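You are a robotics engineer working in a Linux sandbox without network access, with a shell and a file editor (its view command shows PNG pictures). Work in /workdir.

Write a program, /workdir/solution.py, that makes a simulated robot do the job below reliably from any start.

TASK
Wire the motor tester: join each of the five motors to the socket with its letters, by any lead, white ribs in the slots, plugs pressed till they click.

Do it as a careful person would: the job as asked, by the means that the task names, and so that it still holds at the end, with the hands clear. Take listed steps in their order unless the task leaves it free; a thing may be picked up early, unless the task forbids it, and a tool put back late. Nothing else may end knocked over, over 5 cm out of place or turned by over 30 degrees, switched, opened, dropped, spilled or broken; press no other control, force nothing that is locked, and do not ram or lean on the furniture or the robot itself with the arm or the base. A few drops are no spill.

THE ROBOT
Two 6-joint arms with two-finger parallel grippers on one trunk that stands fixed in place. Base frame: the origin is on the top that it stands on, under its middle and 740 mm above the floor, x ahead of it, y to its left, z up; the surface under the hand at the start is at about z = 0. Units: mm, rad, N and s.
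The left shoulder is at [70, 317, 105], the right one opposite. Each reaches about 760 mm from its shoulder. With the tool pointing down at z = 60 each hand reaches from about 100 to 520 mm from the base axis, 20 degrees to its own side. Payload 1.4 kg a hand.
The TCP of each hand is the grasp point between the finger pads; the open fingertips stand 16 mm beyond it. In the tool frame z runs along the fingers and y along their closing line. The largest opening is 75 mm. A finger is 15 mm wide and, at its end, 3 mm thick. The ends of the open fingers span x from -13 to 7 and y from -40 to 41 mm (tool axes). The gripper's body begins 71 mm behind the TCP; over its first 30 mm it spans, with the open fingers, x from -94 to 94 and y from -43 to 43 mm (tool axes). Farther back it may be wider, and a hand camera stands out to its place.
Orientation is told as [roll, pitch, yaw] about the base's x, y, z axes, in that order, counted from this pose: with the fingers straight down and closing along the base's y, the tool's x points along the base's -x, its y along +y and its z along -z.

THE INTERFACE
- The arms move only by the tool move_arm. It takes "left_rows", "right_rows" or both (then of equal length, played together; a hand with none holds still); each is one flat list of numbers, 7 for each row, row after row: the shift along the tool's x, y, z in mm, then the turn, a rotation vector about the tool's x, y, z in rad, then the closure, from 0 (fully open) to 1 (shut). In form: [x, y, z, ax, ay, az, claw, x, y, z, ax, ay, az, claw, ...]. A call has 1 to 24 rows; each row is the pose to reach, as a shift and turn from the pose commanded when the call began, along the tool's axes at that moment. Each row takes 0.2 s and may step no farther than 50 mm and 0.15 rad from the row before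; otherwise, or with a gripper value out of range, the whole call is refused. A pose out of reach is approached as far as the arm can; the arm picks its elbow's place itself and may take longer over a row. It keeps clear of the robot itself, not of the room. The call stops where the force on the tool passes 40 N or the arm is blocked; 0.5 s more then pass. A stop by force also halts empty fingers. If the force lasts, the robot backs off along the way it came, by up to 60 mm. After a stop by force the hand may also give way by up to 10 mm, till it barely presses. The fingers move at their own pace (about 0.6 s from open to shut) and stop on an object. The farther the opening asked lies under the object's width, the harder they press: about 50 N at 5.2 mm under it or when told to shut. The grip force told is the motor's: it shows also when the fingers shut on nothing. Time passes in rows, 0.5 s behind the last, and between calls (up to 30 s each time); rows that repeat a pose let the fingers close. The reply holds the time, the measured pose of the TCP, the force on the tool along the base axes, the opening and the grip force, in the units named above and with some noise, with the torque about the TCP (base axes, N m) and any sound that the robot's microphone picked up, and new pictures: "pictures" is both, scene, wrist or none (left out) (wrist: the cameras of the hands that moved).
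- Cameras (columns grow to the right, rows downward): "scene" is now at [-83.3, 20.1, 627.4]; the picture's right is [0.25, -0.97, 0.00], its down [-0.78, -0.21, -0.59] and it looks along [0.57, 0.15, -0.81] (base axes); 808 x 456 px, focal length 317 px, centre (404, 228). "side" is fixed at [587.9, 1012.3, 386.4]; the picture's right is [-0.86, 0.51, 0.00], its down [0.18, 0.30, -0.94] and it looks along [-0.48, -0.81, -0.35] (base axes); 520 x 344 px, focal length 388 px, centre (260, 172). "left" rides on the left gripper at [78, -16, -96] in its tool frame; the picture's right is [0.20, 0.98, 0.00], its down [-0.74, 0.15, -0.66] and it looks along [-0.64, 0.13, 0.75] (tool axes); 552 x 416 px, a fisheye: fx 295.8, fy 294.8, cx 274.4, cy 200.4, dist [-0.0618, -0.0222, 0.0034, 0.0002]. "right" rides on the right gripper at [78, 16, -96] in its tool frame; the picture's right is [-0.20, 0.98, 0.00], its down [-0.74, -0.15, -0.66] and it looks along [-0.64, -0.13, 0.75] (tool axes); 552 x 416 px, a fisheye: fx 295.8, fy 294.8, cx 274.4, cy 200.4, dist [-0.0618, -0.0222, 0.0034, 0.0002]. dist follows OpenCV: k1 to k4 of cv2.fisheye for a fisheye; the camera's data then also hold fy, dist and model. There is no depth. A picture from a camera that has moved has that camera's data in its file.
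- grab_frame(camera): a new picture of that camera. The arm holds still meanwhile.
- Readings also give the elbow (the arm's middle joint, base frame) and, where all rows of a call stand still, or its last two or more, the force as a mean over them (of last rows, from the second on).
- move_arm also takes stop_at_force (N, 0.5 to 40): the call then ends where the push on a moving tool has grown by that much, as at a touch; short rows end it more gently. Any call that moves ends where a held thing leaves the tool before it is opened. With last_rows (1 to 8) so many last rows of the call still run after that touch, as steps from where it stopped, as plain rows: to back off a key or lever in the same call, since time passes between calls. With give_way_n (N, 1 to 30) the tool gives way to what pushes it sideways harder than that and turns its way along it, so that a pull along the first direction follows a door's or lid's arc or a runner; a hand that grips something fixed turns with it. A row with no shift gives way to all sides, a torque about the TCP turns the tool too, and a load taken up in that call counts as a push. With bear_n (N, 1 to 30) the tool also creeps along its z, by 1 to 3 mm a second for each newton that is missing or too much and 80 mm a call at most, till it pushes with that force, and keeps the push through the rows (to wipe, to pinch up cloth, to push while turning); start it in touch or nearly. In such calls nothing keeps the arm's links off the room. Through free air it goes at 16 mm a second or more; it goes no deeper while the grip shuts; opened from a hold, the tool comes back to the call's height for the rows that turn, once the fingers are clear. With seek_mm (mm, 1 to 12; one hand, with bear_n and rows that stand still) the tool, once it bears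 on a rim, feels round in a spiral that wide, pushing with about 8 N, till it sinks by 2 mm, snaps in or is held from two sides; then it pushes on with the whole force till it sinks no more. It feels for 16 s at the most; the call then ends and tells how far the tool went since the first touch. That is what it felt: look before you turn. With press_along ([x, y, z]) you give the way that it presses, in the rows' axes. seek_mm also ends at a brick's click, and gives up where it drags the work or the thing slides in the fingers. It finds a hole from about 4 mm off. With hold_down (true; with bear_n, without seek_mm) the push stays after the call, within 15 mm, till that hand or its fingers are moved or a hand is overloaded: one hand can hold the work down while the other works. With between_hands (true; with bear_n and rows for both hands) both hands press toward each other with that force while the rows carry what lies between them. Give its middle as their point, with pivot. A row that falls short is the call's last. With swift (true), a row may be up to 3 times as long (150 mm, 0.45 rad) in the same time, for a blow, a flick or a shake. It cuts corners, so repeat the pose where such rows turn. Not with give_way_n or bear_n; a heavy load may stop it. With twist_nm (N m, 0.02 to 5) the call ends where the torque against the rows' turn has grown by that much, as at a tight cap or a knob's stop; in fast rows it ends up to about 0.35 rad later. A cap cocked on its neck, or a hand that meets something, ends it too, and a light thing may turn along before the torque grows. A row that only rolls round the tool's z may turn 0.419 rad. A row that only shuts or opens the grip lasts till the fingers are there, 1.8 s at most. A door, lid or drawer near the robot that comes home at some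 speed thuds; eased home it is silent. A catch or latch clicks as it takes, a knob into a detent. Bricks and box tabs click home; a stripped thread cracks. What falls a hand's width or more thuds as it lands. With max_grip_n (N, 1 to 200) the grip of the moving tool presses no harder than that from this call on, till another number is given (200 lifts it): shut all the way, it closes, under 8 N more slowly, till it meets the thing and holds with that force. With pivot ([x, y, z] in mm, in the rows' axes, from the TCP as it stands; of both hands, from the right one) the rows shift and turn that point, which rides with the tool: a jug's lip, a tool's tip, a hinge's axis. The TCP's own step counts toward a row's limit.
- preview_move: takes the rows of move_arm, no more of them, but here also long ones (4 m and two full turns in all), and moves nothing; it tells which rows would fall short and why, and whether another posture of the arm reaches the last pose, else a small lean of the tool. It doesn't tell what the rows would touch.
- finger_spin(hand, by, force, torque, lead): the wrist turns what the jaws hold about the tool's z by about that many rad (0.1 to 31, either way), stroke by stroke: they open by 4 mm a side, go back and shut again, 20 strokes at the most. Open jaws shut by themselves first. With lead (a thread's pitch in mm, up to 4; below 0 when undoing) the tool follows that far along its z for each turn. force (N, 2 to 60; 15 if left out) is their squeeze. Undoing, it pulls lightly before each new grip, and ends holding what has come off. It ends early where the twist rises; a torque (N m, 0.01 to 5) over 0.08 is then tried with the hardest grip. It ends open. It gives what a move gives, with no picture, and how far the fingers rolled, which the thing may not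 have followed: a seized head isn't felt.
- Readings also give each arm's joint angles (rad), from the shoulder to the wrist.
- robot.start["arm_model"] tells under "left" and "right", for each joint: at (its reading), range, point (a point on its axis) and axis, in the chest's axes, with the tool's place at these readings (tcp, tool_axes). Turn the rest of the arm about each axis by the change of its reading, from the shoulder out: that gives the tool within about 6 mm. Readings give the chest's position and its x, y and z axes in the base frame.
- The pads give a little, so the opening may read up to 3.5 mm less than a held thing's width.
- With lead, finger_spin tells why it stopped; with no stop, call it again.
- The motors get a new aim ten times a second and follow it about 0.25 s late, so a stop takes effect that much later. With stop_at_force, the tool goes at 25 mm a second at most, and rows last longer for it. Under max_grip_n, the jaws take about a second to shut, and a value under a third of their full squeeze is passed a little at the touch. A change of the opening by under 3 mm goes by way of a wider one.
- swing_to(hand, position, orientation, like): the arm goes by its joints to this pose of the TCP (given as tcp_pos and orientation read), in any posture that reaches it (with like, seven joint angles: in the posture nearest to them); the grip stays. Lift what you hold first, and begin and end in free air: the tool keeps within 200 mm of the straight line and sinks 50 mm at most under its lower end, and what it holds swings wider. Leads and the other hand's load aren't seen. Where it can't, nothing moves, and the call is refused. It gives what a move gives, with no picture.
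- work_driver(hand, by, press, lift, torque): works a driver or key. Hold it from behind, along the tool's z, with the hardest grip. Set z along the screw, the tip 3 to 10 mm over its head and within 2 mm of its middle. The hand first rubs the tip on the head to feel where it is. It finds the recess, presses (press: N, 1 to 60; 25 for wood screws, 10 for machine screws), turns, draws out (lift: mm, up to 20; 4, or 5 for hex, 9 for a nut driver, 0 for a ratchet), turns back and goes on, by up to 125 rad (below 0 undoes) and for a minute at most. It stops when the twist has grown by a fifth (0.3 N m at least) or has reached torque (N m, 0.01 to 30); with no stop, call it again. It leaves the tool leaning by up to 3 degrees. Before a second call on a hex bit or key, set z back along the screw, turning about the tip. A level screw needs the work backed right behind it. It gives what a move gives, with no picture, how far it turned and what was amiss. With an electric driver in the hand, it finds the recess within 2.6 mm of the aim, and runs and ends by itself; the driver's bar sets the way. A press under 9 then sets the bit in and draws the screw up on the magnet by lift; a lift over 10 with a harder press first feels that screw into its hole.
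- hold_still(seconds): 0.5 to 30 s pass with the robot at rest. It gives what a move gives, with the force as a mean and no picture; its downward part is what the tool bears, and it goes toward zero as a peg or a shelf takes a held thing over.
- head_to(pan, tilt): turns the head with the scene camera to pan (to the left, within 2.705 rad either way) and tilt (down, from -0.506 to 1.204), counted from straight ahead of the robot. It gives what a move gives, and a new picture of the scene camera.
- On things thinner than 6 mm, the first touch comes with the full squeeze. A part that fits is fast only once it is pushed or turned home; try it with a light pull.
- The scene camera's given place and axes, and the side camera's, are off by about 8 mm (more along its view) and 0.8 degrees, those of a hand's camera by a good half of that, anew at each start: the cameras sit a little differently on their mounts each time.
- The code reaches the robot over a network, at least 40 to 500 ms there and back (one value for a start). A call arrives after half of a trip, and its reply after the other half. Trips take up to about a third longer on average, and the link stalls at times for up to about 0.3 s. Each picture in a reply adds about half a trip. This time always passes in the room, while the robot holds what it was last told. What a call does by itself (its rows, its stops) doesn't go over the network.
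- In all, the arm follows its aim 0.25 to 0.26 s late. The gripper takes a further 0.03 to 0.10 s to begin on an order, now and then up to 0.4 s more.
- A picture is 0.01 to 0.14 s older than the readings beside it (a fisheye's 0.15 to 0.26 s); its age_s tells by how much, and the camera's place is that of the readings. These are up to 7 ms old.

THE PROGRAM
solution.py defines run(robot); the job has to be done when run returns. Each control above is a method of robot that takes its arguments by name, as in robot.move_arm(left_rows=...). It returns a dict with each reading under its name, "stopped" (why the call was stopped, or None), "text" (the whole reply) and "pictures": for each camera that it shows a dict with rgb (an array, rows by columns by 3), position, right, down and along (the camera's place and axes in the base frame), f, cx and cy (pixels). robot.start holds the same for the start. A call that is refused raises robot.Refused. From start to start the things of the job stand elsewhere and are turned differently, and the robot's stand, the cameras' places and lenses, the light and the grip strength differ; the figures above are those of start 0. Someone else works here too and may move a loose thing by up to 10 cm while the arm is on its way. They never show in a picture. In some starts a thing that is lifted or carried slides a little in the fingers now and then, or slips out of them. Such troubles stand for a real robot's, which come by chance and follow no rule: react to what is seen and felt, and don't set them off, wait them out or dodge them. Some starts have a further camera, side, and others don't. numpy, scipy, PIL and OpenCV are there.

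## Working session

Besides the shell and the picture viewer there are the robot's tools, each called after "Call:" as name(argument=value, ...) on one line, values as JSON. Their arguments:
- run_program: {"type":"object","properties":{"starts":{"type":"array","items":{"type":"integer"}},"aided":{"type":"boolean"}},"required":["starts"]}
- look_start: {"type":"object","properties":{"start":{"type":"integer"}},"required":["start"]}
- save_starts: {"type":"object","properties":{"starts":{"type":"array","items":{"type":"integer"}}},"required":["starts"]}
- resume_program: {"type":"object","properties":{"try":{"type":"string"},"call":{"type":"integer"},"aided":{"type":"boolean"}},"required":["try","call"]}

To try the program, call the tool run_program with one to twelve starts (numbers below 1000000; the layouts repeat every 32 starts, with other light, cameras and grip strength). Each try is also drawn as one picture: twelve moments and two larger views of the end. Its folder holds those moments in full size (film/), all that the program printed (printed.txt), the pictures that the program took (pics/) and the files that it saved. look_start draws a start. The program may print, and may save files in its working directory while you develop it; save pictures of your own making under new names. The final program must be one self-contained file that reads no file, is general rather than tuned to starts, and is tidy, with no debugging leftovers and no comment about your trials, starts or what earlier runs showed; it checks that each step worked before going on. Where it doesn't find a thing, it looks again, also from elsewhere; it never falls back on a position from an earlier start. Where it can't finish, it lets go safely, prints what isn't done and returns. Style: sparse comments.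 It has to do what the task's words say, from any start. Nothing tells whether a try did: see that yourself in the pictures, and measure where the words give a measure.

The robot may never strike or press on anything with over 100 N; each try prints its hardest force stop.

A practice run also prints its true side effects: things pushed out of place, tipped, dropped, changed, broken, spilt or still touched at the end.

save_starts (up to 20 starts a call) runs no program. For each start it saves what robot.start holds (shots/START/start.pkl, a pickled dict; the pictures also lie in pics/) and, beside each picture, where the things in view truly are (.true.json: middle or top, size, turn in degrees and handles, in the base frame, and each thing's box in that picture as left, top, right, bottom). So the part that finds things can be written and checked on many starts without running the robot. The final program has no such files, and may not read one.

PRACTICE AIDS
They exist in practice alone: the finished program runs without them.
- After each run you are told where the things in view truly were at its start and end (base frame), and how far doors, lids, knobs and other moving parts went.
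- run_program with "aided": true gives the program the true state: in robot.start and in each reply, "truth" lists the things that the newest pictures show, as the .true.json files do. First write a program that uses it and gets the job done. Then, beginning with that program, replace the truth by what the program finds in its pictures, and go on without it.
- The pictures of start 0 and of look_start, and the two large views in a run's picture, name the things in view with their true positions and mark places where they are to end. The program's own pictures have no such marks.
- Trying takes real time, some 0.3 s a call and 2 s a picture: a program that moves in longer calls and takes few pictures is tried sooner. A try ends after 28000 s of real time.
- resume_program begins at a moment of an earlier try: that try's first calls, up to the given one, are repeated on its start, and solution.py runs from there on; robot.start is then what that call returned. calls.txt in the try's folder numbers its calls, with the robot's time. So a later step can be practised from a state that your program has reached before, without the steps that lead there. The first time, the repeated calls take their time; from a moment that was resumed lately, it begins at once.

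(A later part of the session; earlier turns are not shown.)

```bash
cd /workdir && cat src/s4_arm.py src/s5_plan.py
```

```text
# ---------------------------------------------------------------- the arm
JOINTS = [0, 1, 3, 4, 5, 6]
FRICTION = np.array([5.0, 9.0, 10.0, 7.0, 7.0, 7.0]) / 1000
STIFFNESS = np.array([80.0, 80, 80, 10, 10, 10]) * 1000
MASSES = [(1, 0.8), (1, 0.4), (2, 0.5), (2, 0.4), (3, 0.4), (5, 0.9)]


class Chain:
    """The left arm's kinematics as its motors read them, in the base frame."""

    def __init__(self, start):
        model, chest = start['arm_model']['left'], np.array(start['chest position'], float)
        self.zero, self.range, self.points, self.axes = (np.array(model[k], float)[JOINTS] for k in ('at', 'range', 'point', 'axis'))
        self.points += chest
        self.axes /= norm(self.axes, axis=1, keepdims=True)
        self.tool = pose(axes(np.array(model['tool_axes'][0]), model['tool_axes'][2]), chest + model['tcp'])

    def links(self, q):
        M, A, P = np.eye(4), [], []
        for axis, point, angle in zip(self.axes, self.points, q - self.zero):
            A.append(M[:3, :3] @ axis)
            P.append(M[:3, :3] @ point + M[:3, 3])
            R = rot(axis * angle)
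            M = M @ pose(R, point - R @ point)
        return M @ self.tool, np.array(A), np.array(P)

    def forward(self, q):
        return self.links(q)[0]

    def inverse(self, G, q):
        """Joint angles near q that give G, whatever the joints' ranges; None if there are none."""
        for _ in range(40):
            M, A, P = self.links(q)
            miss = np.r_[(G[:3, 3] - M[:3, 3]) / 200, rotvec(G[:3, :3] @ M[:3, :3].T)]
            if np.abs(miss).max() < 1e-4:
                return q
            J = np.vstack([np.cross(A, M[:3, 3] - P).T / 200, A.T])
            step = np.linalg.solve(J.T @ J + 1e-4 * np.eye(6), J.T @ miss)
            q = q + step * min(1, 0.5 / np.abs(step).max())
        return None

    def seed(self, G):
        """Joint angles to start the search for G from."""
        out = np.arctan2(*(G[:3, 3] - self.points[0])[1::-1])
        return np.array([-out, 0.2, 1.9, 1.2, np.pi / 2, (np.arctan2(G[1, 0], G[0, 0]) - out) % (2 * np.pi) - np.pi])

    def room(self, q):
        """How much nearer (mm) the hand may come to its own shoulder."""
        M, _, (foot, shoulder, elbow, *_) = self.links(q)
        camera, tcp, *sides = apply(M, [[78, -16, -96], [0, 0, 0], [0, 40, -85], [0, -40, -85]])
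        return min(norm(camera - shoulder) - 75, from_segment(camera, shoulder, elbow) - 62,
                   from_segment(tcp, foot * [1, 1, 0], foot) - 102, *(from_segment(p, shoulder, elbow) - 73 for p in sides))

    def slack(self, q):
        """Distance of the joints from their nearest stop."""
        return min((q - self.range[:, 0]).min(), (self.range[:, 1] - q).min())

    def load(self, q):
        """Rough torque of the arm's own weight at each joint."""
        M, A, P = self.links(q)
        centres = [(P[1] + P[2]) / 2, P[2], (P[2] + P[3]) / 2, P[3], P[4], apply(M, [0, 0, -110])]
        levers = np.array(centres)[:, None] - P
        weights = np.array([[m * (k <= last) for k in range(6)] for last, m in MASSES]) * 9.81e-3
        return (weights * (levers[..., 0] * A[:, 1] - levers[..., 1] * A[:, 0])).sum(0)


class Calibration:
    """Where the tool and its camera truly are, fitted to the hand camera's views of the tester.

    Unknowns: the base's pose, the joints' offsets, their sag under load and the camera's mount.
    """
    MEAN = np.r_[0, 0, 0, 0, -0.018, 0, np.zeros(6), 0.001, 0.003, 0.007, 0.015, np.zeros(6)]
    SPREAD = np.r_[20, 12, 5, 0.008, 0.008, 0.03, 0.01, 0.015, 0.025, 0.07, 0.035, 0.035,
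                   0.0005, 0.002, 0.005, 0.006, 0.8, 0.8, 0.8, 0.007, 0.007, 0.007]
    SCATTER = np.diag(np.repeat([0.5, 0.0025], 3) ** 2)

    def __init__(self, chain, board, mount):
        self.chain, self.board, self.first_mount, self.views = chain, board, mount, []
        self.x = np.zeros(len(self.MEAN))
        self.base, self.offsets, self.sag, self.mount = self.unpack(self.x)

    def unpack(self, x):
        mount = self.first_mount @ pose(rot(x[19:22]))
        return inv(self.board) @ twist(x[:6]), x[6:12], np.r_[0, x[12:16], 0], shifted(mount, x[16:19])

    def tool(self, q):
        return self.base @ self.chain.forward(q + self.offsets + self.sag * self.chain.load(q))

    def joints(self, G):
        G = inv(self.base) @ G
        true = self.chain.inverse(G, self.chain.seed(G))
        return None if true is None else true - self.offsets - self.sag * self.chain.load(true - self.offsets)

    def add(self, q, X, information):
        values, vectors = np.linalg.eigh(information @ np.linalg.inv(np.eye(6) + self.SCATTER @ information))
        self.views.append((q, self.chain.load(q), inv(X), (vectors * np.sqrt(np.maximum(values, 0))).T))
        self.views = self.views[:8] + self.views[8:][-24:]

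        def residual(x):
            base, offsets, sag, mount = self.unpack(x)
            misses = [root @ untwist(inv(base @ self.chain.forward(q + offsets + sag * load) @ mount) @ seen)
                      for q, load, seen, root in self.views]
            return np.r_[np.ravel(misses), (x - self.MEAN) / self.SPREAD]
        few = len(self.views) < 5
        self.x = gauss_newton(residual, self.x, 6 * len(self.views), 30 if few else 3, 4 if few else 1)[0]
        self.base, self.offsets, self.sag, self.mount = self.unpack(self.x)


class Blocked(Exception):
    """The arm was stopped or could not get where it was sent."""


class Arm:
    def __init__(self, robot, board):
        self.robot, self.chain, self.clicks, self.pops = robot, Chain(robot.start), 0, 0
        self.read(robot.start)
        self.command, self.claw = self.q, 1 - min(self.width, 75) / 75
        self.lag = np.array([-FRICTION, FRICTION])
        mount = inv(self.chain.forward(self.q)) @ camera_pose(robot.start['pictures']['left'])
        self.calibration = Calibration(self.chain, board, mount)
        self.synchronise()

    def read(self, reply):
        R = Rotation.from_euler('xyz', reply['left_orientation']).as_matrix() @ np.diag([-1.0, 1, -1])
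        q = np.array(reply['left_joint angles'])[JOINTS]
        exact = self.chain.inverse(pose(R, reply['left_tcp_pos']), q)
        self.q = q if exact is None else exact
        self.width, self.reply = reply['left_grip_width'], reply
        self.picture = reply['pictures'].get('left')
        self.clicks += str(reply.get('heard')).count('snap')
        self.pops += str(reply.get('heard')).count('pop')

    def synchronise(self):
        """Make the commanded pose, from which rows count, the one that was last read."""
        self.command, reply = self.q, self.reply
        try:
            self.read(self.robot.swing_to(hand='left', position=reply['left_tcp_pos'], orientation=reply['left_orientation'],
                                          like=reply['left_joint angles']))
        except self.robot.Refused:
            dbg('swing refused')
            pass

    @property
    def tool(self):
        return self.calibration.tool(self.q)

    @property
    def foot(self):
        return apply(self.calibration.base, self.chain.points[0]) * [1, 1, 0]

    def reaches(self, G, slack=0.04):
        q = self.calibration.joints(G)
        return q is not None and self.chain.slack(q) > slack and self.chain.room(q) > 0

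    def eased(self, G):
        """A pose near G that the arm can take."""
        for _ in range(25):
            q, out = self.calibration.joints(G), unit((G[:3, 3] - self.foot) * [1, 1, 0])
            if q is None:
                G = pose(rot(np.cross(out, UP) * 0.08) @ G[:3, :3], G[:3, 3] - 8 * out)
            elif q[3] > self.chain.range[3, 1] - 0.03:
                G = pose(rot(np.cross(out, UP) * (q[3] - self.chain.range[3, 1] + 0.04)) @ G[:3, :3], G[:3, 3])
            elif self.chain.room(q) < 4:
                G = shifted(G, out * (8 - self.chain.room(q)))
            else:
                break
        return G

    def follow(self, path, width=None, look=False, rest=0, **options):
        """Run through these joint angles."""
        if width is not None:
            self.claw = 1 - min(width, 75) / 75
        path = list(path) + [path[-1]] * (rest + 2 * look)
        while path:
            part, path = path[:24], path[24:]
            back = inv(self.chain.forward(self.command))
            rows = [float(v) for q in part for v in (*untwist(back @ self.chain.forward(q)), self.claw)]
            self.read(self.robot.move_arm(left_rows=rows, pictures='wrist' if look and not path else 'none', **options))
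            self.command = part[-1]
            if self.reply['stopped'] or 'out of reach' in self.reply['text']:
                stopped, picture = self.reply['stopped'], self.picture
                short = norm((self.chain.forward(self.q) - self.chain.forward(self.command))[:3, 3])
                dbg('  short', short, stopped, self.tool[:3, 3])
                self.synchronise()
                self.picture = picture
                if stopped or short > 18:
                    raise Blocked(stopped or 'out of reach')

    def between(self, a, b, step=35.0, turn=0.13):
        """Joint angles from a to b, close enough to each other to be rows."""
        n = 1
        while True:
            path = [a + (b - a) * k / n for k in range(n + 1)]
            poses = [self.chain.forward(q) for q in path]
            moves = np.array([untwist(inv(u) @ v) for u, v in zip(poses, poses[1:])])
            over = max(norm(moves[:, :3], axis=1).max() / step, norm(moves[:, 3:], axis=1).max() / turn)
            if over <= 1:
                return path[1:]
            n = max(n + 1, int(n * over))

    def aim(self, q, start, force):
        """The command that brings the soft joints from `start` to rest at q, with the fingertips exerting this force."""
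        M, A, P = self.chain.links(q + self.calibration.offsets)
        torque = np.cross(A, apply(M, [0, 0, 30]) - P) @ (force @ self.calibration.base[:3, :3])
        rising = np.clip((q - start) / 0.003 + 0.5, 0, 1)
        q = q + (1 - rising) * self.lag[0] + rising * self.lag[1] + torque / STIFFNESS
        return np.clip(q, self.chain.range[:, 0] + 0.004, self.chain.range[:, 1] - 0.004)

    def go(self, poses, step=35.0, turn=0.13, forces=None, free=True, **options):
        """Move through these poses of the tool; step and turn, per row, may be given for each of them.

        A move that ends in free air tells how far each joint trails its command.
        """
        path, last, n, ways = [self.command], self.q, len(poses), np.zeros(6)
        for G, force, s, t in zip(poses, np.zeros((n, 3)) if forces is None else forces, *np.broadcast_arrays(step, turn, range(n))[:2]):
            q = self.calibration.joints(G)
            if q is None:
                raise Blocked('out of reach')
            path += self.between(path[-1], self.aim(q, last, force), s, t)
            last, ways = q, q - last
        self.follow(path[1:], **options)
        dbg('    go', 'q', (self.q * 1000).round(), 'way', (ways * 1000).round(), 'lag', ((self.command - self.q) * 1000).round(1), 'err', (self.tool - poses[-1])[:3, 3], 'F' * (forces is not None))
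        if free and forces is None:
            for k, sign in enumerate((-1, 1)):
                lag = sign * np.clip(sign * (self.command - self.q), 0.3 * FRICTION, 4 * FRICTION)
                self.lag[k] = np.where(sign * ways > 0.002, lag, self.lag[k])

    def settle(self, G, tolerance, free=True):
        for _ in range(2):
            if norm(apply(self.tool, [0, 0, 12]) - apply(G, [0, 0, 12])) > tolerance:
                self.go([G], step=5, free=free)

    def route(self, G, height):
        """Poses that lead up from here, across at this height, and to above G."""
        ends = [self.eased(shifted(M, UP * max(0, height - M[2, 3]))) for M in (self.tool, G)]
        a, b = (self.calibration.joints(M) for M in ends)
        if a is None or b is None:
            raise Blocked('out of reach')
        n = int(np.abs(b - a).max() / 0.45) + 1
        across = [self.calibration.tool(a + (b - a) * k / n) for k in range(1, n)]
        return [ends[0]] + [self.eased(shifted(M, UP * max(0, height - M[2, 3]))) for M in across] + [ends[1]]

    def travel(self, G, height, **options):
        poses = self.route(G, height)
        self.go(poses + [G], step=[35] * len(poses) + [22], **options)

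    def grip(self, width, **options):
        self.follow([self.command], width=width, rest=1, **options)


# ---------------------------------------------------------------- planning
SOCKET_AXES = axes(np.array([-1.0, 0, 0]), -UP)
WALLS = {side: (np.array([63, side * 161.3, 46]), np.array([0, -side, 0.0])) for side in (1, -1)}
FINGERTIP = np.array([6.5, 0, 16])
LEAD_REACH = 270.0


def fingertips(width):
    """Points on the fingers' last 18 mm."""
    return np.array([[x, side * (width / 2 + y), z] for side in (-1, 1)
                     for z, back, thick in ((16, -4.6, 2.8), (7, -13, 4.4), (-2, -21, 5.9))
                     for x in np.linspace(6.5, back, 3) for y in (0, thick)])


def hand(width):
    """Points on the rest of the hand and its camera."""
    heel = [(-30, -10, 9), (-36, -17, 11), (-43, -25, 14), (-50, -30, 16), (-56, -35, 18), (-66, -39, 20), (-75, -43, 21), (-94, -49, 24)]
    front = [(x, z, thick) for x in (6.5, -15) for z, thick in ((-11, 9), (-21, 13), (-33, 17), (-49, 24))]
    fingers = [[x, side * (width / 2 + y), z] for side in (-1, 1) for x, z, thick in heel + front for y in (0, thick / 2, thick)]
    body = [[x, y, z] for x in (-94, -68, -42, -16, 8) for y in (-43, -20, 0, 20, 43) for z in (-71, -110, -190)]
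    camera = [[x, y, z] for x in (40, 72, 96) for y in (-29, -5) for z in (-94, -120)]
    return np.array(fingers + body + camera, float)


def seated_pose(socket, depth=10.0):
    return pose(SOCKET_AXES, SOCKETS[socket] + (16 - depth) * UP)


class Planner:
    def __init__(self, arm, seated):
        self.arm, self.seated = arm, seated

    def clearance(self, P, more=()):
        """Least distance of these points from the tester, the seated plugs, the arm's foot and the mast."""
        plugs = [[SOCKETS[s] - (w, w + 1.7, 0), SOCKETS[s] + (w, w + 1.7, top)] for s in self.seated for w, top in ((6.3, 22), (2.5, 36))]
        solids = np.array([*SOLIDS, *plugs, *more])
        d = np.maximum(solids[:, 0] - P[:, None], P[:, None] - solids[:, 1])
        gaps = [(norm(np.maximum(d, 0), axis=-1) + np.minimum(d.max(-1), 0)).min(), P[:, 2].min()]
        mast = self.arm.calibration.base[:3, 3]
        for centre, radius, top in ((self.arm.foot, 45, 130), (mast, 54, 55), (mast, 34, 600)):
            gaps.append(np.maximum(norm(P[:, :2] - centre[:2], axis=1) - radius, P[:, 2] - top).min())
        return min(gaps)

    def crowding(self, G, width):
        """0 where the hand has ample room, over 1 where it would touch something."""
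        P = apply(G, hand(width))
        sign = np.minimum(P[:, 0] - 140 - 0.55 * P[:, 2], 310 - np.abs(P[:, 1])).max()
        return max(0, 1.1 - self.clearance(P) / 12) + np.clip(sign / 60, 0, 0.5)

    def tangle(self, G):
        """0..1: how deep the hand reaches in among the leads that are plugged in."""
        P, depth = apply(G, hand(16)), 0.0
        for colour in set(self.seated.values()):
            ends = [SOCKETS[s][:2] for s, c in self.seated.items() if c == colour]
            gap = norm(P[:, None, :2] - np.linspace(ends[0], ends[-1], 8), axis=-1).min(1)
            depth = max(depth, (np.clip((45 - gap) / 30, 0, 1) * np.clip((185 - P[:, 2]) / 60, 0, 1)).max())
        return depth

    def swings(self, socket, roll):
        """The swings at which a plug held with this roll can be pressed into the socket."""
        good = []
        for swing in rad(np.arange(-24, 25, 4)):
            hold = Hold.by_tail(swing, roll, 8)
            poses = [seated_pose(socket, d) @ inv(hold.pose) for d in (-15, 10, 28)]
            if all(self.arm.reaches(G) for G in poses) and self.crowding(poses[1], 24) < 0.8:
                good.append(swing)
        return good

    def pivot(self, hold, goal, side):
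        """Tool poses that turn the plug against the end motor's side, and the hold to expect; None if there are none.

        The nose is pushed on the wall till the fingertips touch that too. Then the tool leans over till the swing is right.
        """
        point, inward = WALLS[side]

        def touching(lean):
            R = leaning(inward, lean)
            return pose(R, point + 5 * np.tan(min(lean, 0)) * inward - R @ FINGERTIP)

        def needed_lean(swing):
            x, _, z = hold.swung(swing).tip - FINGERTIP
            return np.arctan2(-x, z)
        goal = next((s for s in goal + rad(np.arange(0, 40, 2)) if self.arm.reaches(touching(needed_lean(s)), 0.05)), None)
        if goal is None or goal > hold.swing:
            return None
        last = needed_lean(goal)
        first = min(np.clip(rad(48) - hold.swing, rad(-28), rad(10)), last)
        stop = touching(first)
        reach = (apply(stop, hold.tip) - point) @ inward
        start = shifted(stop, -max(reach, 0) * (inward + np.tan(max(0, hold.swing + first - rad(8))) * UP) - 2 * UP)
        start = shifted(start, UP * max(0, 20 - apply(start, hold.tip)[2]))
        return [start] + [touching(lean) for lean in np.linspace(first, last, int((last - first) / 0.2) + 2)], hold.swung(goal)

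    def grasp_pose(self, P, swing, roll):
        """(tool pose, hold, cost) for a plug with the pose P, or None."""
        closing = P[:3, :3] @ rot([0, 0, -roll * np.pi / 2])[:, 1]
        turn = min(rad([0, 4, -4, 8, -8]), key=lambda t: max(0.15, abs((rot(P[:3, 2] * t) @ closing)[2])) + 0.2 * abs(t))
        G = P @ pose(rot([0, 0, turn])) @ inv(Hold.by_tail(swing, roll).pose)
        if -G[2, 2] < np.cos(rad(45)):
            return None
        tips = apply(G, np.r_[fingertips(24), fingertips(16)])
        for lift in np.arange(max(0, 0.2 - tips[:, 2].min()), 9, 0.5):
            if self.clearance(tips - lift * G[:3, 2]) > 0.1:
                G = shifted(G, -lift * G[:3, 2])
                return G, Hold(apply(inv(G), P[:3, 3]), swing, roll), max(0, lift - 4) / 3
        return None

    def grasps(self, P, rolls=range(4)):
        """(cost, tool pose, hold) of every way to take the plug. At a small swing the palm would push on its lead."""
        found = []
        for roll in rolls:
            for swing in rad(np.arange(-110, 101, 5)):
                grasp = self.grasp_pose(P, swing, roll)
                if grasp is None:
                    continue
                G, hold, cost = grasp
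                crowding = self.crowding(G, 26)
                if crowding < 1 and self.arm.reaches(G, 0.05) and self.arm.reaches(shifted(G, 30 * way_out(G)), 0.02):
                    steep = max(0, np.arccos(-G[2, 2]) - rad(20))
                    awkward = min(2 * max(0, rad(65) - abs(swing)), 1.2) + 0.8 * max(0, abs(swing) - rad(65))
                    found.append((cost + crowding + self.tangle(G) + awkward + 1.5 * steep + 0.4 * (roll % 2), G, hold))
        return sorted(found, key=lambda g: g[0])

    def choose(self, P, socket):
        """(cost, hold, whether the plug can then be plugged in) of the best grasp, or None."""
        grasps = self.grasps(P)
        swings = {roll: self.swings(socket, roll) for roll in {hold.roll for _, _, hold in grasps}}
        usable = [(cost + 0.1 * max(0, 5 - len(swings[hold.roll])), hold, True) for cost, _, hold in grasps
                  if swings[hold.roll] and hold.swing > min(swings[hold.roll])]
        return min(usable or [(cost + 5, hold, False) for cost, _, hold in grasps], key=lambda g: g[0], default=None)

    def lookout(self, p, towards):
        """A tool pose from which the camera sees the point p aslant, from the side `towards` as nearly as may be."""
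        options, points = [], np.r_[fingertips(70), hand(70)]
        for h in map(heading, rad(np.arange(0, 360, 15))):
            for height, back in ((70, 40), (100, 50), (70, 0), (100, -20), (130, -20)):
                G = self.arm.eased(pose(leaning(h, 0), p + height * UP + back * h))
                if self.arm.reaches(G, 0.02) and self.clearance(apply(G, points)) > 20:
                    camera = G @ self.arm.calibration.mount
                    sight = camera[:3, 3] - p
                    blocked = max(0, 6 - self.clearance(p + np.linspace(0.08, 0.6, 14)[:, None] * sight))
                    off = np.arccos(unit(apply(inv(camera), p)) @ unit([0, -0.2, 1]))
                    risk = 2 * self.tangle(G) + 2 * self.crowding(G, 70)
                    options.append((norm(sight) / 80 + blocked / 3 + 3 * max(0, off - 0.25) + risk - 3 * unit(sight) @ towards, G))
                    if not blocked and not risk:
                        break
        return min(options, key=lambda o: o[0])[1] if options else None

    def resting_place(self, hold, anchor, avoid):
        """A tool pose that lays the held plug down across the line to the arm's foot, where it can be taken from either side."""
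        here, side, options = self.arm.tool, np.sign(hold.swing) or 1, []
        lean = side * np.clip(np.pi / 2 - abs(hold.swing), rad(-20), rad(22))
        for x in range(-160, 101, 20):
            for y in range(-320, 321, 20):
                p = np.array([x, y, 0.0])
                span = 200 if anchor is None else norm((p - anchor)[:2])
                if span > LEAD_REACH or abs(y) < 205 and x > -140 and abs(x) > 10:
                    continue
                inward = np.arctan2(*(self.arm.foot - p)[1::-1])
                for turn in rad([-103, 103]):
                    h = heading(inward + turn)
                    natural = here[:3, 0] * side if anchor is None else unit((p - anchor) * [1, 1, 0])
                    near = min([norm((p - o)[:2]) for o in avoid] + [60])
                    cost = (norm((p - here[:3, 3])[:2]) / 200 - side * h @ natural + max(0, 190 - span) / 60
                            + (60 - near) / 15 + 0.7 * (abs(y) < 205) + 1.0 * (abs(y) < 205 and x > -140))
                    options.append((cost, p, h))
        for _, p, h in sorted(options, key=lambda o: o[0])[:150]:
            R = leaning(h, lean)
            G = pose(R, p - R @ hold.middle)
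            P = apply(G, np.r_[fingertips(24), apply(hold.pose, np.concatenate(PLUG))])
            G = shifted(G, UP * (0.5 - (P[:, 2] - support(P)).min()))
            if G[2, 3] < 55 and self.arm.reaches(G) and self.crowding(G, 26) < 0.3:
                return G
        return None


def way_out(G):
    """The steepest way up from a grasp along which neither finger meets the plug."""
    return unit(UP - G[2, 1] * G[:3, 1])


def fits(swing, swings):
    return min(abs(swing - s) for s in swings) < rad(5)


def middle_swing(swings):
    """The swing nearest to straight that leaves some room to both sides."""
    low, high = min(swings) + rad(6), max(swings) - rad(6)
    return np.clip(rad(2), low, high) if low < high else (low + high) / 2
```

```bash
cd /workdir && cat src/s6_job.py src/dbg.py
```

```text
# ---------------------------------------------------------------- the job
LIGHT_GRIP, FIRM_GRIP = 3, 40
CLEAR_HEIGHT = 195.0
ATTEMPTS = 9
SURVEY = [((-45, 80, 150), 180), ((-45, -100, 150), 160), ((-70, -260, 140), 130), ((-70, 260, 140), 215), ((-20, 0, 130), 180)]
SEARCH = [((-10, 270, 150), 270), ((-10, -270, 150), 90), ((-110, 300, 150), 200), ((-110, -300, 150), 140), ((-45, 0, 190), 180),
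          ((90, 110, 190), 200), ((90, -110, 190), 160), ((-150, 200, 150), 270), ((-150, -200, 150), 90)]
END_SOCKETS = {1: ('motor', 0), -1: ('motor', 4)}


class Failed(Exception):
    """A step did not work; the plug has to be looked for again."""


class Wiring:
    def __init__(self, robot):
        self.robot, self.marks = robot, landmarks({})
        self.seated, self.sightings, self.bench = {}, {colour: [] for colour in HUES}, None
        self.laid, self.hold = [], None
        self.arm = Arm(robot, self.find_tester())
        self.plan = Planner(self.arm, self.seated)
        self.calibrate()

    # ---- seeing
    def find_tester(self):
        picture, (pan, tilt) = self.robot.start['pictures']['scene'], self.robot.start['head pan, tilt']
        best = search_board(picture, self.marks)
        for turn in (0.25, 0.5, -0.2):
            if best[0] > 0.7:
                break
            best = max(best, search_board(self.robot.head_to(pan=pan + turn, tilt=tilt)['pictures']['scene'], self.marks),
                       key=lambda b: b[0])
        if best[0] < 0.35:
            raise Failed('the tester is not in sight')
        return best[1]

    def visit(self, place, angle, **options):
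        G = self.arm.eased(pose(leaning(heading(rad(angle)), 0), place))
        self.arm.travel(G, CLEAR_HEIGHT if self.seated else 145, look=True, **options)

    def calibrate(self):
        """Look over the tester and the leads; fit the camera's mount and the arm's errors, and read the letters."""
        arm, c, shots, fixes = self.arm, self.arm.calibration, [], []
        for place, angle in SURVEY:
            self.visit(place, angle, width=30)
            shots.append((arm.q, arm.picture))
        colours = [b for b in (bench_colour(p['rgb']) for _, p in shots) if b is not None]
        self.bench = np.median(colours, 0)
        X, share = fit_fingers(arm.picture, np.max([p['rgb'] for _, p in shots], 0), inv(c.mount), arm.width, self.bench)
        if share > 0.5:
            c.first_mount = c.mount = inv(X)
        dbg('fingers', share, c.mount[:3, 3], self.bench)
        for k in [0, 1, 4, 2, 3] + list(range(5, 5 + len(SEARCH))):
            if k >= len(shots):
                self.visit(*SEARCH[(k - 1) % len(SEARCH)])
                shots.append((arm.q, arm.picture))
            q, picture = shots[k]
            reach, doubt = (30, (15, 0.07)) if len(fixes) < 2 else (12, (6, 0.03))
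            fix = track_board(picture, inv(c.tool(q) @ c.mount), self.marks, reach, doubt)
            dbg('  cal', k, fix and fix[2], fix and untwist(inv(c.tool(q) @ c.mount) @ inv(fix[0])) * [1, 1, 1, 57, 57, 57])
            if fix and fix[2] >= 6:
                c.add(q, *fix[:2])
                fixes.append((picture, fix[0]))
            self.names = read_names(fixes) if k >= 3 and k != 4 and len(fixes) >= 3 else None
            if self.names:
                break
        else:
            raise Failed("the tester's letters can't be read")
        self.marks = landmarks(self.names)
        for q, picture in shots:
            self.note(View(picture, c.tool(q) @ c.mount, self.bench, finger_hulls(picture, inv(c.mount), arm.width)))

    def sockets_of(self, colour):
        return [s for s, c in self.seated.items() if c == colour]

    def note(self, view):
        """Remember where loose plugs show in this view, and forget the places that it shows empty."""
        eye = view.C[:3, 3]
        for colour, places in self.sightings.items():
            taken = view.pixels(np.array([seated_pose(s)[:3, 3] + 5 * UP for s in self.sockets_of(colour)]).reshape(-1, 3))
            if len(taken) == 2:
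                places.clear()
                continue
            found = [p for p in view.patches(colour) if abs(p[0]) < 300 and abs(p[1]) < 440 and p[1] > self.arm.foot[1] - 490
                     and not (norm(taken - view.pixels(p), axis=1) < 14 * view.cam['f'] / norm(p - eye)).any()]
            kept = [o for o in places if all(norm(o - p) > 24 for p in found) and not (view.shows(o) and norm(o - eye) < 330)]
            places[:] = found + kept

    def view(self, held=False):
        """The last picture, placed by the tester where that shows; with the tool's pose by the same reckoning."""
        arm, c = self.arm, self.arm.calibration
        C = arm.tool @ c.mount
        fix = track_board(arm.picture, inv(C), self.marks, 4, (1.5, 0.008)) or track_board(arm.picture, inv(C), self.marks, 9, (4, 0.02))
        dbg('   fix', fix and fix[2], fix and untwist(inv(C) @ inv(fix[0])) * [1, 1, 1, 57, 57, 57], 'call', ncall())
        if fix and fix[2] >= 4:
            c.add(arm.q, *fix[:2])
        self.seen_tool = inv(fix[0]) @ inv(c.mount) if fix else arm.tool
        view = View(arm.picture, arm.tool @ c.mount, self.bench, finger_hulls(arm.picture, inv(c.mount), arm.width))
        if not held:
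            self.note(view)
        return view

    def see_hold(self, colour, guesses):
        """How the plug sits in the fingers in the last picture."""
        arm = self.arm
        if not 10 < arm.width < 17.5:
            raise Failed(f'the fingers stand {arm.width} mm apart')
        mount = arm.calibration.mount
        view = View(arm.picture, mount, self.bench, finger_hulls(arm.picture, inv(mount), arm.width, (-1,)))
        hold, match = fit_hold(view, colour, guesses)
        if match < 0.6:
            wider = fit_hold(view, colour, guesses[0].nearby((0, -7, 7), (0, -0.4, 0.4, 0.8)))
            hold, match = wider if wider[1] > match + 0.1 else (hold, match)
        dbg('  held', hold.middle, round(deg(hold.swing)), hold.roll, round(match, 2), 'w', arm.width, arm.reply['left_finger_force'], truth(self, colour), true_hold(self, colour))
        snap(view, hold.pose, f'held {match:.2f}', self, colour)
        if match < 0.2:
            raise Failed('no plug shows between the fingers')
        self.hold = hold
        return hold

    def examine(self, colour, p):
        """(pose, views) of the loose plugs of this colour about p, from close by and from more sides till the rib shows."""
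        arm, views, guesses = self.arm, [], []
        outward = np.sign(p[1]) if p[0] > -60 else np.sign(arm.foot[1] - p[1])
        towards = first = unit([-1, 0.3 * outward, 0]) if p[0] > -60 else unit(arm.foot - p * [1, 1, 0])
        for look in range(3):
            G = self.plan.lookout(p, towards)
            if G is None:
                break
            near = norm((G - arm.tool)[:2, 3]) < 60 and G[:3, 0] @ arm.tool[:3, 0] > 0.85 or not self.seated
            arm.travel(G, max(G[2, 3] + 30, 120) if near else CLEAR_HEIGHT, width=70, look=True)
            self.sightings[colour] = [o for o in self.sightings[colour] if norm(o - p) > 30]
            before = list(self.sightings[colour])
            view = self.view()
            spots = [o for o in self.sightings[colour] if not any(o is b for b in before) and norm(o - p) < (45 if views else 130)]
            spots = sorted(spots, key=lambda o: norm(o - p))[:1 if views else 2]
            if not spots and not views:
                dbg('  nothing at', p, truth(self, colour))
                break
            views = [view] + views if spots else views
            found = [identify_plug(views, colour, guess_plug(view, colour, o) + guesses) for o in spots]
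            for f in found:  # dbg
                P, m = f[0]  # dbg
                dbg('  plug', P[:3, 3], 'nose', P[:3, 2], 'rib', P[:3, 0], round(m, 2), [round(v.rib_evidence(colour, P), 2) for v in views], truth(self, colour)); snap(view, P, f'plug{look} {m:.2f}', self, colour)
            sure = [(f[0][0], views) for f in found if plain_to_see(views, colour, f)]
            if sure:
                return sure
            if found:
                P, match = found[0][0]
                p, guesses = P[:3, 3], distinct_axes(found[0])
            if match < 0.3:
                break
            if look == 2 and match > 0.5:
                return [(P, views)]
            if match < 0.6:
                views, guesses = views[1:], []
            towards = rot([0, 0, -outward * rad((70, -70, 0)[look])]) @ first
        self.sightings[colour] = [o for o in self.sightings[colour] if norm(o - p) > 30]
        return []

    def find(self, colour, anchor):
        """Loose plugs of this colour: first where they were last seen, then anywhere."""
        centre = anchor if anchor is not None else np.mean(self.sightings[colour] or [np.zeros(3)], 0)
        for place in [None] + sorted(SEARCH, key=lambda s: norm((s[0] - centre)[:2])):
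            if place:
                self.visit(*place, width=70)
                self.view()
            for _ in range(3):
                likely = [p for p in self.sightings[colour] if anchor is None or norm(p - anchor) < 380]
                found = likely and self.examine(colour, likely[0])
                if found:
                    return found
        raise Failed(f'no loose {colour} plug is in sight')

    def rise(self, view, socket):
        """How far (mm) the plug in this socket stands above its seat, and how well it matches."""
        P, colour = seated_pose(socket), self.seated[socket]
        fits = [fit_plug([view], colour, lambda x: shifted(P, x + start * UP), np.zeros(3), lambda x: x * [2, 2, 0.05]) + (start,)
                for start in (0, 5)]
        x, match, start = max(fits, key=lambda f: f[1])
        dbg('  rise', socket, x + start * UP, round(match, 2), truth(self, colour)); snap(view, shifted(P, x + start * UP), f'seat {match:.2f}', self, colour)
        return x[2] + start, match

    # ---- handling
    def follow_plug(self, colour, P, afloat):
        """The pose, in the last picture, of the plug that was at P."""
        view = self.view()
        spots = [o for o in view.patches(colour) if norm(o - P[:3, 3]) < 30]

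        def best(starts):
            return max((refit_plug([view], colour, S, (0.05, 0.05, 0.05, 10, 10, 14), 2.0, afloat=afloat) for S in starts),
                       key=lambda f: f[1])
        Q, match = best([P] + [slid(view, pose(P[:3, :3], o), P[2, 3]) for o in spots])
        if match < 0.8 and spots:
            turned = [pose(P[:3, :3] @ rot(sign * 0.35 * e), spots[0]) for e in np.eye(3) for sign in (1, -1)]
            Q, match = max((Q, match + 0.03), best(slid(view, S, P[2, 3] - 2) for S in turned), key=lambda f: f[1])
        dbg('  near', Q[:3, 3], Q[:3, 2], Q[:3, 0], round(match, 2), 'gap', round(height_over_support(Q), 1), truth(self, colour))
        snap(view, Q, f'near {match:.2f}', self, colour)
        if match < 0.45:
            raise Failed('the plug is not where it was')
        return Q

    def pick(self, colour, P, views, hold):
        """Take the plug lightly, looking again on the way down, for the hand may push its lead."""
        arm, gap = self.arm, height_over_support(P)
        afloat = gap if gap > 4 and len(views) > 1 else 0.0
        heights = [36, 12]
        for look in range(6):
            grasp = self.plan.grasp_pose(P, hold.swing, hold.roll)
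            if look or grasp is None:
                grasp = min([g for g in self.plan.grasps(P, [hold.roll])], default=[None] * 3,
                            key=lambda g: g[0] + 1.5 * norm(rotvec(g[1][:3, :3].T @ arm.tool[:3, :3])))[1:]
            G, hold = grasp[:2]
            if G is None or look and G[:3, 0] @ arm.tool[:3, 0] < 0.7:
                raise Failed('the plug has moved to where it cannot be taken this way')
            if not heights:
                break
            above = shifted(G, heights.pop(0) * way_out(G))
            if look == 0:
                arm.travel(above, max(above[2, 3] + 35, arm.tool[2, 3]), width=40, look=True)
            else:
                arm.go([above], step=10, width=32, look=True)
            Q = self.follow_plug(colour, P, afloat)
            if not heights and look < 3 and norm(apply(Q, [0, 0, -14]) - apply(P, [0, 0, -14])) > 4:
                heights = [8]
            P = Q
        self.sightings[colour].insert(0, P[:3, 3])
        low = shifted(G, -1.0 * UP)
        arm.go([low], step=5, width=28, free=False)
        arm.settle(low, 1.8, free=False)
        dbg('  down', (arm.tool - G)[:3, 3], hold.middle, round(deg(hold.swing)), 'axis', G[:3, 2], arm.reply['left_contact_force'], truth(self, colour))
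        if norm((arm.tool - G)[:3, 3]) > 6:
            raise Failed('something is in the way of the hand')
        arm.grip(0, max_grip_n=LIGHT_GRIP)
        if arm.width > 17.5:
            dbg('  stalled', arm.width)
            arm.go([shifted(arm.tool, 1.5 * UP)], free=False)
            arm.grip(0)
        if not 10 < arm.width < 17.5:
            raise Failed(f'the fingers closed to {arm.width} mm')
        G = arm.tool
        middle = apply(inv(G), P[:3, 3])
        arm.go([arm.eased(shifted(G, 35 * UP))], step=12, look=True)
        self.sightings[colour] = [o for o in self.sightings[colour] if norm(o - P[:3, 3]) > 24]
        roll = hold.roll
        if abs(arm.width + 0.5 - hold.width) > 1.8:
            turned = {(roll + k) % 4: rolled(P, k * np.pi / 2) for k in (-1, 1)}
            roll = max(turned, key=lambda r: sum(v.rib_evidence(colour, turned[r]) for v in views)
                       + 0.5 * (G @ Hold(middle, hold.swing, r).pose)[:3, 0] @ P[:3, 0])
        return self.see_hold(colour, Hold(middle, hold.swing, roll).nearby())

    def stand_up(self, colour, hold, swings, side):
        """Turn the lightly held plug against the end motor on this side until it has one of these swings."""
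        arm, inward, goal = self.arm, WALLS[side][1], middle_swing(swings)
        for attempt in range(3):
            pivot = None if fits(hold.swing, swings) or hold.swing < goal else self.plan.pivot(hold, goal, side)
            if pivot is None:
                break
            (start, *poses), expected = pivot
            push = 1 + 0.7 * min(arm.reply['left_finger_force'], 14)
            dbg('  pivot', 0, start[:3, 3], inward, 'goal', round(deg(goal)), deg(np.array(swings))[[0, -1]], 'expect', expected.middle, round(deg(expected.swing)))
            arm.travel(shifted(start, 3 * UP - 10 * inward), 0 if attempt else CLEAR_HEIGHT)
            arm.go([start, poses[0]], step=[5, 8], forces=[inward, push * inward], rest=1)
            dbg('  first', push, (arm.tool - poses[0])[:3, 3], truth(self, colour), true_hold(self, colour))
            if (poses[0] - arm.tool)[:3, 3] @ inward > 3:
                push *= 1.5
                arm.go(poses[:1], step=8, forces=[push * inward], rest=1)
                dbg('  push', push, (arm.tool - poses[0])[:3, 3], truth(self, colour))
< truncated lines 269-283 >
..., CLEAR_HEIGHT)
        arm.go([G], step=6, free=False)
        self.laid.append(apply(G, hold.middle))
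        self.sightings[colour].insert(0, self.laid[-1])
        self.let_go()

    def let_go(self):
        arm, self.hold = self.arm, None
        arm.grip(max(arm.width + 2, 28), max_grip_n=FIRM_GRIP)
        G = arm.tool
        arm.go([shifted(G, 25 * way_out(G)), arm.eased(shifted(G, 70 * way_out(G)))], step=[12, 25], look=True)
        return self.view()

    def press(self, poses, forces):
        """Push the held plug through these poses; whether it clicked."""
        arm, clicks = self.arm, self.arm.clicks
        arm.go(poses, step=4, forces=np.outer(forces, -UP), rest=1)
        if arm.clicks == clicks:
            arm.go(poses[-1:], step=4, forces=[-21 * UP], rest=1)
        return arm.clicks > clicks

    def press_in(self, colour, hold, socket, swings):
        """Bring the nose into the socket along the camera's line of sight, and press till it clicks."""
        arm, rim, depth = self.arm, SOCKETS[socket], hold.middle[2]

        def tool_at(depth, sight=UP):
            swing = np.clip(hold.swing, min(swings), max(swings))
            R = SOCKET_AXES @ Hold(hold.middle, swing, hold.roll).pose[:3, :3].T
            return pose(R, rim - sight * depth / sight[2] - R @ hold.nose)

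        def measure():
            self.view(held=True)
            eye = arm.calibration.mount[:3, 3]
            middle = eye + (hold.middle - eye) * (depth - eye[2]) / (hold.middle[2] - eye[2])
            return self.see_hold(colour, Hold(middle, hold.swing, hold.roll).nearby((0,), (0, -0.2, 0.2)) + hold.nearby((-4, 4)))
        sight = unit(tool_at(0)[:3, :3] @ (arm.calibration.mount[:3, 3] - hold.nose))
        arm.grip(0, max_grip_n=FIRM_GRIP)
        hover = tool_at(-18, sight)
        if not self.sockets_of(colour):
            # The free plug is set down nearer to the robot, so that it comes to lie with its rib up.
            aside = arm.eased(shifted(hover, [-35, 15 * np.sign(rim[1]), 8]))
            arm.go(arm.route(aside, CLEAR_HEIGHT) + [aside, hover], look=True)
        else:
            arm.travel(hover, CLEAR_HEIGHT, look=True)
        for attempt in range(3):
            hold = measure()
            if min(abs(hold.swing - s) for s in swings) > rad(10):
                raise Failed('the plug has turned in the fingers')
            for _ in range(3):
                arm.go([arm.tool @ inv(self.seen_tool) @ tool_at(-7, sight)], step=6, look=True)
                hold = measure()
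                eye = (self.seen_tool @ arm.calibration.mount)[:3, 3]
                d = apply(self.seen_tool, hold.nose) - eye
                miss = eye + d * (rim[2] - eye[2]) / d[2] - rim
                dbg('  miss', miss, 'nose', eye + d - rim)
                if norm(miss) < 1.3:
                    break
            local = arm.tool @ inv(self.seen_tool)
            over = sight * [1, 1, 0] / -sight[2] * 1.5
            poses = [tool_at(-1, sight), tool_at(3.5, sight), shifted(tool_at(5), over), tool_at(9), tool_at(10)]
            clicked = self.press([local @ G for G in poses], [0, 1, 6, 11, 15])
            reached = rim[2] - apply(inv(local) @ arm.tool, hold.nose)[2]
            dbg('  pressed', clicked, apply(inv(local) @ arm.tool, hold.nose) - rim, arm.reply['left_contact_force'], truth(self, colour))
            if clicked:
                self.seated[socket] = colour
                self.sightings[colour] = [rim * [1, 1, 0] + [-15, 55 * np.sign(rim[1]), 15]]
                arm.go([arm.tool], forces=[-3 * UP], step=8)
                arm.pops += self.rise(self.let_go(), socket)[1] < 0.25
                return
            if reached < 8:
                depth -= np.clip(reached - 2, -4, 4)
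            arm.go([arm.tool, local @ tool_at(-7), local @ tool_at(-18, sight)], step=8, look=True)
        raise Failed('the plug does not click')

    def take_hold(self, socket, swing):
        """Grip the plug that stands in this socket; the fingers come in from behind, under the arch of its lead."""
        arm, hold = self.arm, Hold.by_tail(swing, 0)
        G = seated_pose(socket) @ inv(hold.pose)
        arm.travel(arm.eased(shifted(G, [12, 0, 26])), CLEAR_HEIGHT, width=34, look=True)
        if self.rise(self.view(), socket)[1] < 0.25:
            del self.seated[socket]
            raise Failed('the plug is no longer in its socket')
        local = arm.tool @ inv(self.seen_tool)
        arm.go([local @ shifted(G, 18 * UP), local @ G], step=8, width=28)
        arm.settle(local @ G, 1.5)
        hold = Hold(apply(inv(arm.tool) @ local, seated_pose(socket)[:3, 3]), swing, 0)
        arm.grip(0, max_grip_n=FIRM_GRIP)
        if not 13.5 < arm.width < 17.5:
            raise Failed(f'the fingers closed to {arm.width} mm')
        return hold

    def move(self, socket, target):
        """Pull the plug out of one socket and press it into another."""
        arm, colour = self.arm, self.seated[socket]
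        here, there = self.plan.swings(socket, 0), self.plan.swings(target, 0)
        if not here or not there:
            raise Failed('the socket is out of reach')
        hold = self.take_hold(socket, middle_swing([s for s in here if fits(s, there)] or here))
        G, pops = arm.tool, arm.pops
        del self.seated[socket]
        self.hold = hold
        try:
            arm.go([shifted(G, 3 * UP), shifted(G, 14 * UP), shifted(G, 35 * UP)], step=[6, 6, 12], forces=[12 * UP, 6 * UP, 0 * UP], look=True)
        finally:
            arm.pops = max(pops, arm.pops - 1)
        self.press_in(colour, self.see_hold(colour, hold.nearby()), target, there)

    def twisted(self, colour, P, side):
        """Whether, with this plug in the end socket on that side, the lead's other plug would hang over the tester."""
        others = [o - P[:3, 3] for o in self.sightings[colour] if 25 < norm(o - P[:3, 3]) < 150]
        return bool(others) and min(others, key=norm) @ P[:3, 1] * side < 0

    def plug_in(self, colour, socket):
        """Seat a loose plug of this colour in the socket."""
        anchor = next((SOCKETS[s] for s in self.sockets_of(colour)), None)
        found, side = self.find(colour, anchor), np.sign(SOCKETS[socket][1]) * (anchor is None)
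        if all(self.twisted(colour, P, side) for P, _ in found):
            P = found[0][0]
            found += self.examine(colour, min((o for o in self.sightings[colour] if norm(o - P[:3, 3]) > 25), key=lambda o: norm(o - P[:3, 3])))
        options = [(self.plan.choose(P, socket), P, views) for P, views in found]
        options = [(choice[0] + 3 * self.twisted(colour, P, side), *choice[1:], P, views) for choice, P, views in options if choice]
        if not options:
            raise Failed('the plug is out of reach')
        cost, planned, usable, P, views = min(options, key=lambda o: o[0])
        dbg('  grasp', round(cost, 2), round(deg(planned.swing)), planned.roll, usable)
        hold = self.pick(colour, P, views, planned)
        swings = self.plan.swings(socket, hold.roll)
        if swings:
            hold = self.stand_up(colour, hold, swings, np.sign((SOCKETS[socket] if anchor is None else anchor)[1]) or 1)
        if not swings or not fits(hold.swing, swings):
            raise Failed('the plug is held the wrong way')
        self.press_in(colour, hold, socket, swings)

    def recover(self, colour):
        """Put down what is in the hand, and get clear."""
        try:
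            if self.hold and 10 < self.arm.width < 17.5:
                anchor = next((SOCKETS[s] for s in self.sockets_of(colour)), None)
                return self.lay_down(colour, self.hold, anchor)
        except (Failed, Blocked):
            pass
        try:
            self.let_go()
        except Blocked:
            pass

    def review(self):
        """Look at all plugs that are in, and find those that were heard to come loose: they are out, or need pressing."""
        arm, seen = self.arm, {}
        loose, arm.pops = arm.pops, 0
        for y in (100, 0, -100):
            self.visit((-20, y, 185), 180, width=70)
            view = self.view()
            for socket in self.seated:
                if abs(SOCKETS[socket][1] - y) < 80:
                    seen[socket] = max(seen.get(socket, (0, 0)), self.rise(view, socket), key=lambda f: f[1])
        for socket in sorted(seen, key=lambda s: (seen[s][1] > 0.25, -seen[s][0])):
            if seen[socket][1] < 0.25:
                del self.seated[socket]
                loose -= 1
            elif loose > 0:
                self.take_hold(socket, middle_swing(self.plan.swings(socket, 0) or [0]))
                loose -= self.press([shifted(arm.tool, -3 * UP)], [14])
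                arm.go([arm.tool], forces=[-3 * UP], step=8)
                self.let_go()

    def join(self, colour, motor, box, side):
        """Take the next step toward joining the motor to the box.

        The first plug waits in the motor at the end of the row, for only there does the second come to lie in the open.
        """
        held = self.sockets_of(colour)
        ends = [s for s in (END_SOCKETS[side], END_SOCKETS[-side]) if self.seated.get(s, colour) == colour
                and norm(SOCKETS[s] - SOCKETS[box]) < LEAD_REACH]
        waiting = motor if motor in END_SOCKETS.values() or not ends else ends[0]
        if len(held) == 2:
            self.move(*(s for s in held if s not in (motor, box)), *(s for s in (motor, box) if s not in held))
        elif held and self.setbacks >= 2:
            self.setbacks = 0
            self.move(held[0], waiting)
        else:
            self.plug_in(colour, waiting if not held else motor if box in held else box)

    def assign(self):
        """(colour, motor, box, side) for each motor: the inner ones first, with the leads that lie farthest back."""
        for place in sorted(SEARCH, key=lambda s: s[0][0]):
            if all(self.sightings.values()):
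                break
            self.visit(*place)
            self.view()
        places = {colour: np.array(seen[:2] or [np.zeros(3)]) for colour, seen in self.sightings.items()}
        dbg({c: np.round(s).tolist() for c, s in self.sightings.items()}, 'foot', self.arm.foot)
        pairs = [[s for s in SOCKETS if self.names[s] == name] for name in NAMES]
        jobs = []
        for motor, box in sorted(pairs, key=lambda p: (p[0] in END_SOCKETS.values(), abs(SOCKETS[p[1]][1]), SOCKETS[p[1]][1])):
            side = int(np.sign(SOCKETS[motor if motor in END_SOCKETS.values() else box][1])) or 1
            colour = max(places, key=lambda c: 500 * side * np.sign(places[c][0, 1]) + places[c][:, 0].max())
            if places.pop(colour)[:, 0].max() > 150 and not jobs:
                side = -side
            jobs.append((colour, motor, box, side))
        return jobs

    def wire(self):
        """Join all motors; gives the letters of those that are not joined."""
        jobs, self.setbacks, reviewed = self.assign(), 0, False
        failures = {job: 0 for job in jobs}
        while True:
            left = [job for job in jobs if set(self.sockets_of(job[0])) != set(job[1:3])]
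            job = next((job for job in left if failures[job] < ATTEMPTS), None)
            dbg('==', job, self.sockets_of(job and job[0]), 't', self.arm.reply['clock'], 'call', ncall())
            if not job and reviewed and not self.arm.pops or sum(failures.values()) > 4 * ATTEMPTS:
                return [self.names[job[1]] for job in left]
            try:
                reviewed = not job or self.arm.pops > 0
                if reviewed:
                    self.review()
                else:
                    self.join(*job)
                    self.setbacks = 0
            except (Failed, Blocked) as trouble:
                job = job or jobs[-1]
                # print(f'{self.names[job[1]]}, {job[0]} lead: {trouble}')  # restore
                dbg('  !!', trouble)
                failures[job] += 1
                self.setbacks += 1
                self.recover(job[0])

    def park(self):
        self.arm.travel(self.arm.eased(pose(leaning([-1, -1], 0), (-40, 290, 240))), 240)


def run(robot):
    try:
        job = Wiring(robot)
    except (Failed, Blocked) as trouble:
        return print('Nothing is wired:', trouble)
    try:  # dbg
        print('open', job.wire())
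        job.park()
    except TimeUp: pass  # dbg
    except Exception: import traceback; dbg(traceback.format_exc()); print('CRASH')  # dbg
    finish(job)  # dbg
import pickle as _pickle, time as _time
np.set_printoptions(suppress=True,precision=1,linewidth=250)
_log=[]; _snaps=[]; _n=[0]; CAP=1e9
class TimeUp(BaseException): pass
def dbg(*a):
    open('log.txt','a').write(' '.join(str(x) for x in a)+'\n')
def deg(x): return np.degrees(x)
def ncall(): return _n[0]
_read=Arm.read
def _read2(self,reply):
    _read(self,reply); _n[0]+=reply is not self.robot.start
    if reply.get('heard'): dbg('  HEARD',reply['heard'],'call',_n[0])
    if reply['clock']>CAP and self.width>40: raise TimeUp()
Arm.read=_read2
def truths(job,col):
    B=inv(pose(None,np.r_[np.round((job.arm.calibration.board[:2,3]-[297,270])/50)*50+[297,270],0]))
    return [(apply(B,t['centre']),t['yaw'],t['tilt']) for t in job.arm.reply.get('truth',[]) if t['name']==col+' lead plug']
def truth(job,col):
    return ' '.join(f"<{c.round()} y{y:.0f} t{t}>" for c,y,t in truths(job,col))
def true_hold(job,col):
    T=[apply(inv(job.arm.tool),t[0]) for t in truths(job,col)]
    return 'T'+str(min(T,key=norm).round()) if T else ''
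def draw(v,P,r=45,s=3,text='',parts=None):
    m=v.pixels(P[:3,3]).round().astype(int); im=cv2.copyMakeBorder(np.ascontiguousarray(v.cam['rgb'][...,::-1]),r,r,r,r,0); m=np.clip(m,0,np.array(v.cam['rgb'].shape[1::-1])-1)
    t=cv2.resize(im[m[1]:m[1]+2*r,m[0]:m[0]+2*r],None,fx=s,fy=s,interpolation=cv2.INTER_CUBIC); X=v.X@P; t=(255*(t/255.)**.75).astype(np.uint8)
    for V in parts or PLUG+[RELIEF]+[RIB]*int(-X[:3,0]@X[:3,3]>0):
        h=hull(v.cam,apply(X,V)); cv2.polylines(t,[np.int32(((h[1]-m+r+.5)*s-.5)*16)],True,(0,255,255),1,cv2.LINE_AA,4)
    cv2.putText(t,text,(3,14),0,.45,(255,255,255),1); return t
def snap(v,P,text,job,col):
    n=len(_snaps); _snaps.append(n); cv2.imwrite(f'snap{n:03d}.jpg',draw(v,P,s=2,text=f'{n} {text}')); dbg('      snap',n)
    d=dict(n=n,text=text,cam={k:x for k,x in v.cam.items() if k!='rgb'},call=_n[0],C=v.C,bench=v.bench,hidden=v.hidden,P=P,colour=col,truth=truths(job,col),
           tool=job.arm.tool,seen=getattr(job,'seen_tool',None),width=job.arm.width,seated=dict(job.seated),mount=job.arm.calibration.mount,clock=job.arm.reply['clock'])
    _pickle.dump(d,open('views.pkl','ab'))
def finish(job):
    print('seated',len(job.seated),'t',job.arm.reply['clock']); dbg('END seated',len(job.seated),'t',job.arm.reply['clock'])
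    job.robot.grab_frame(camera='scene')
    try: job.robot.grab_frame(camera='side')
    except Exception: pass
```

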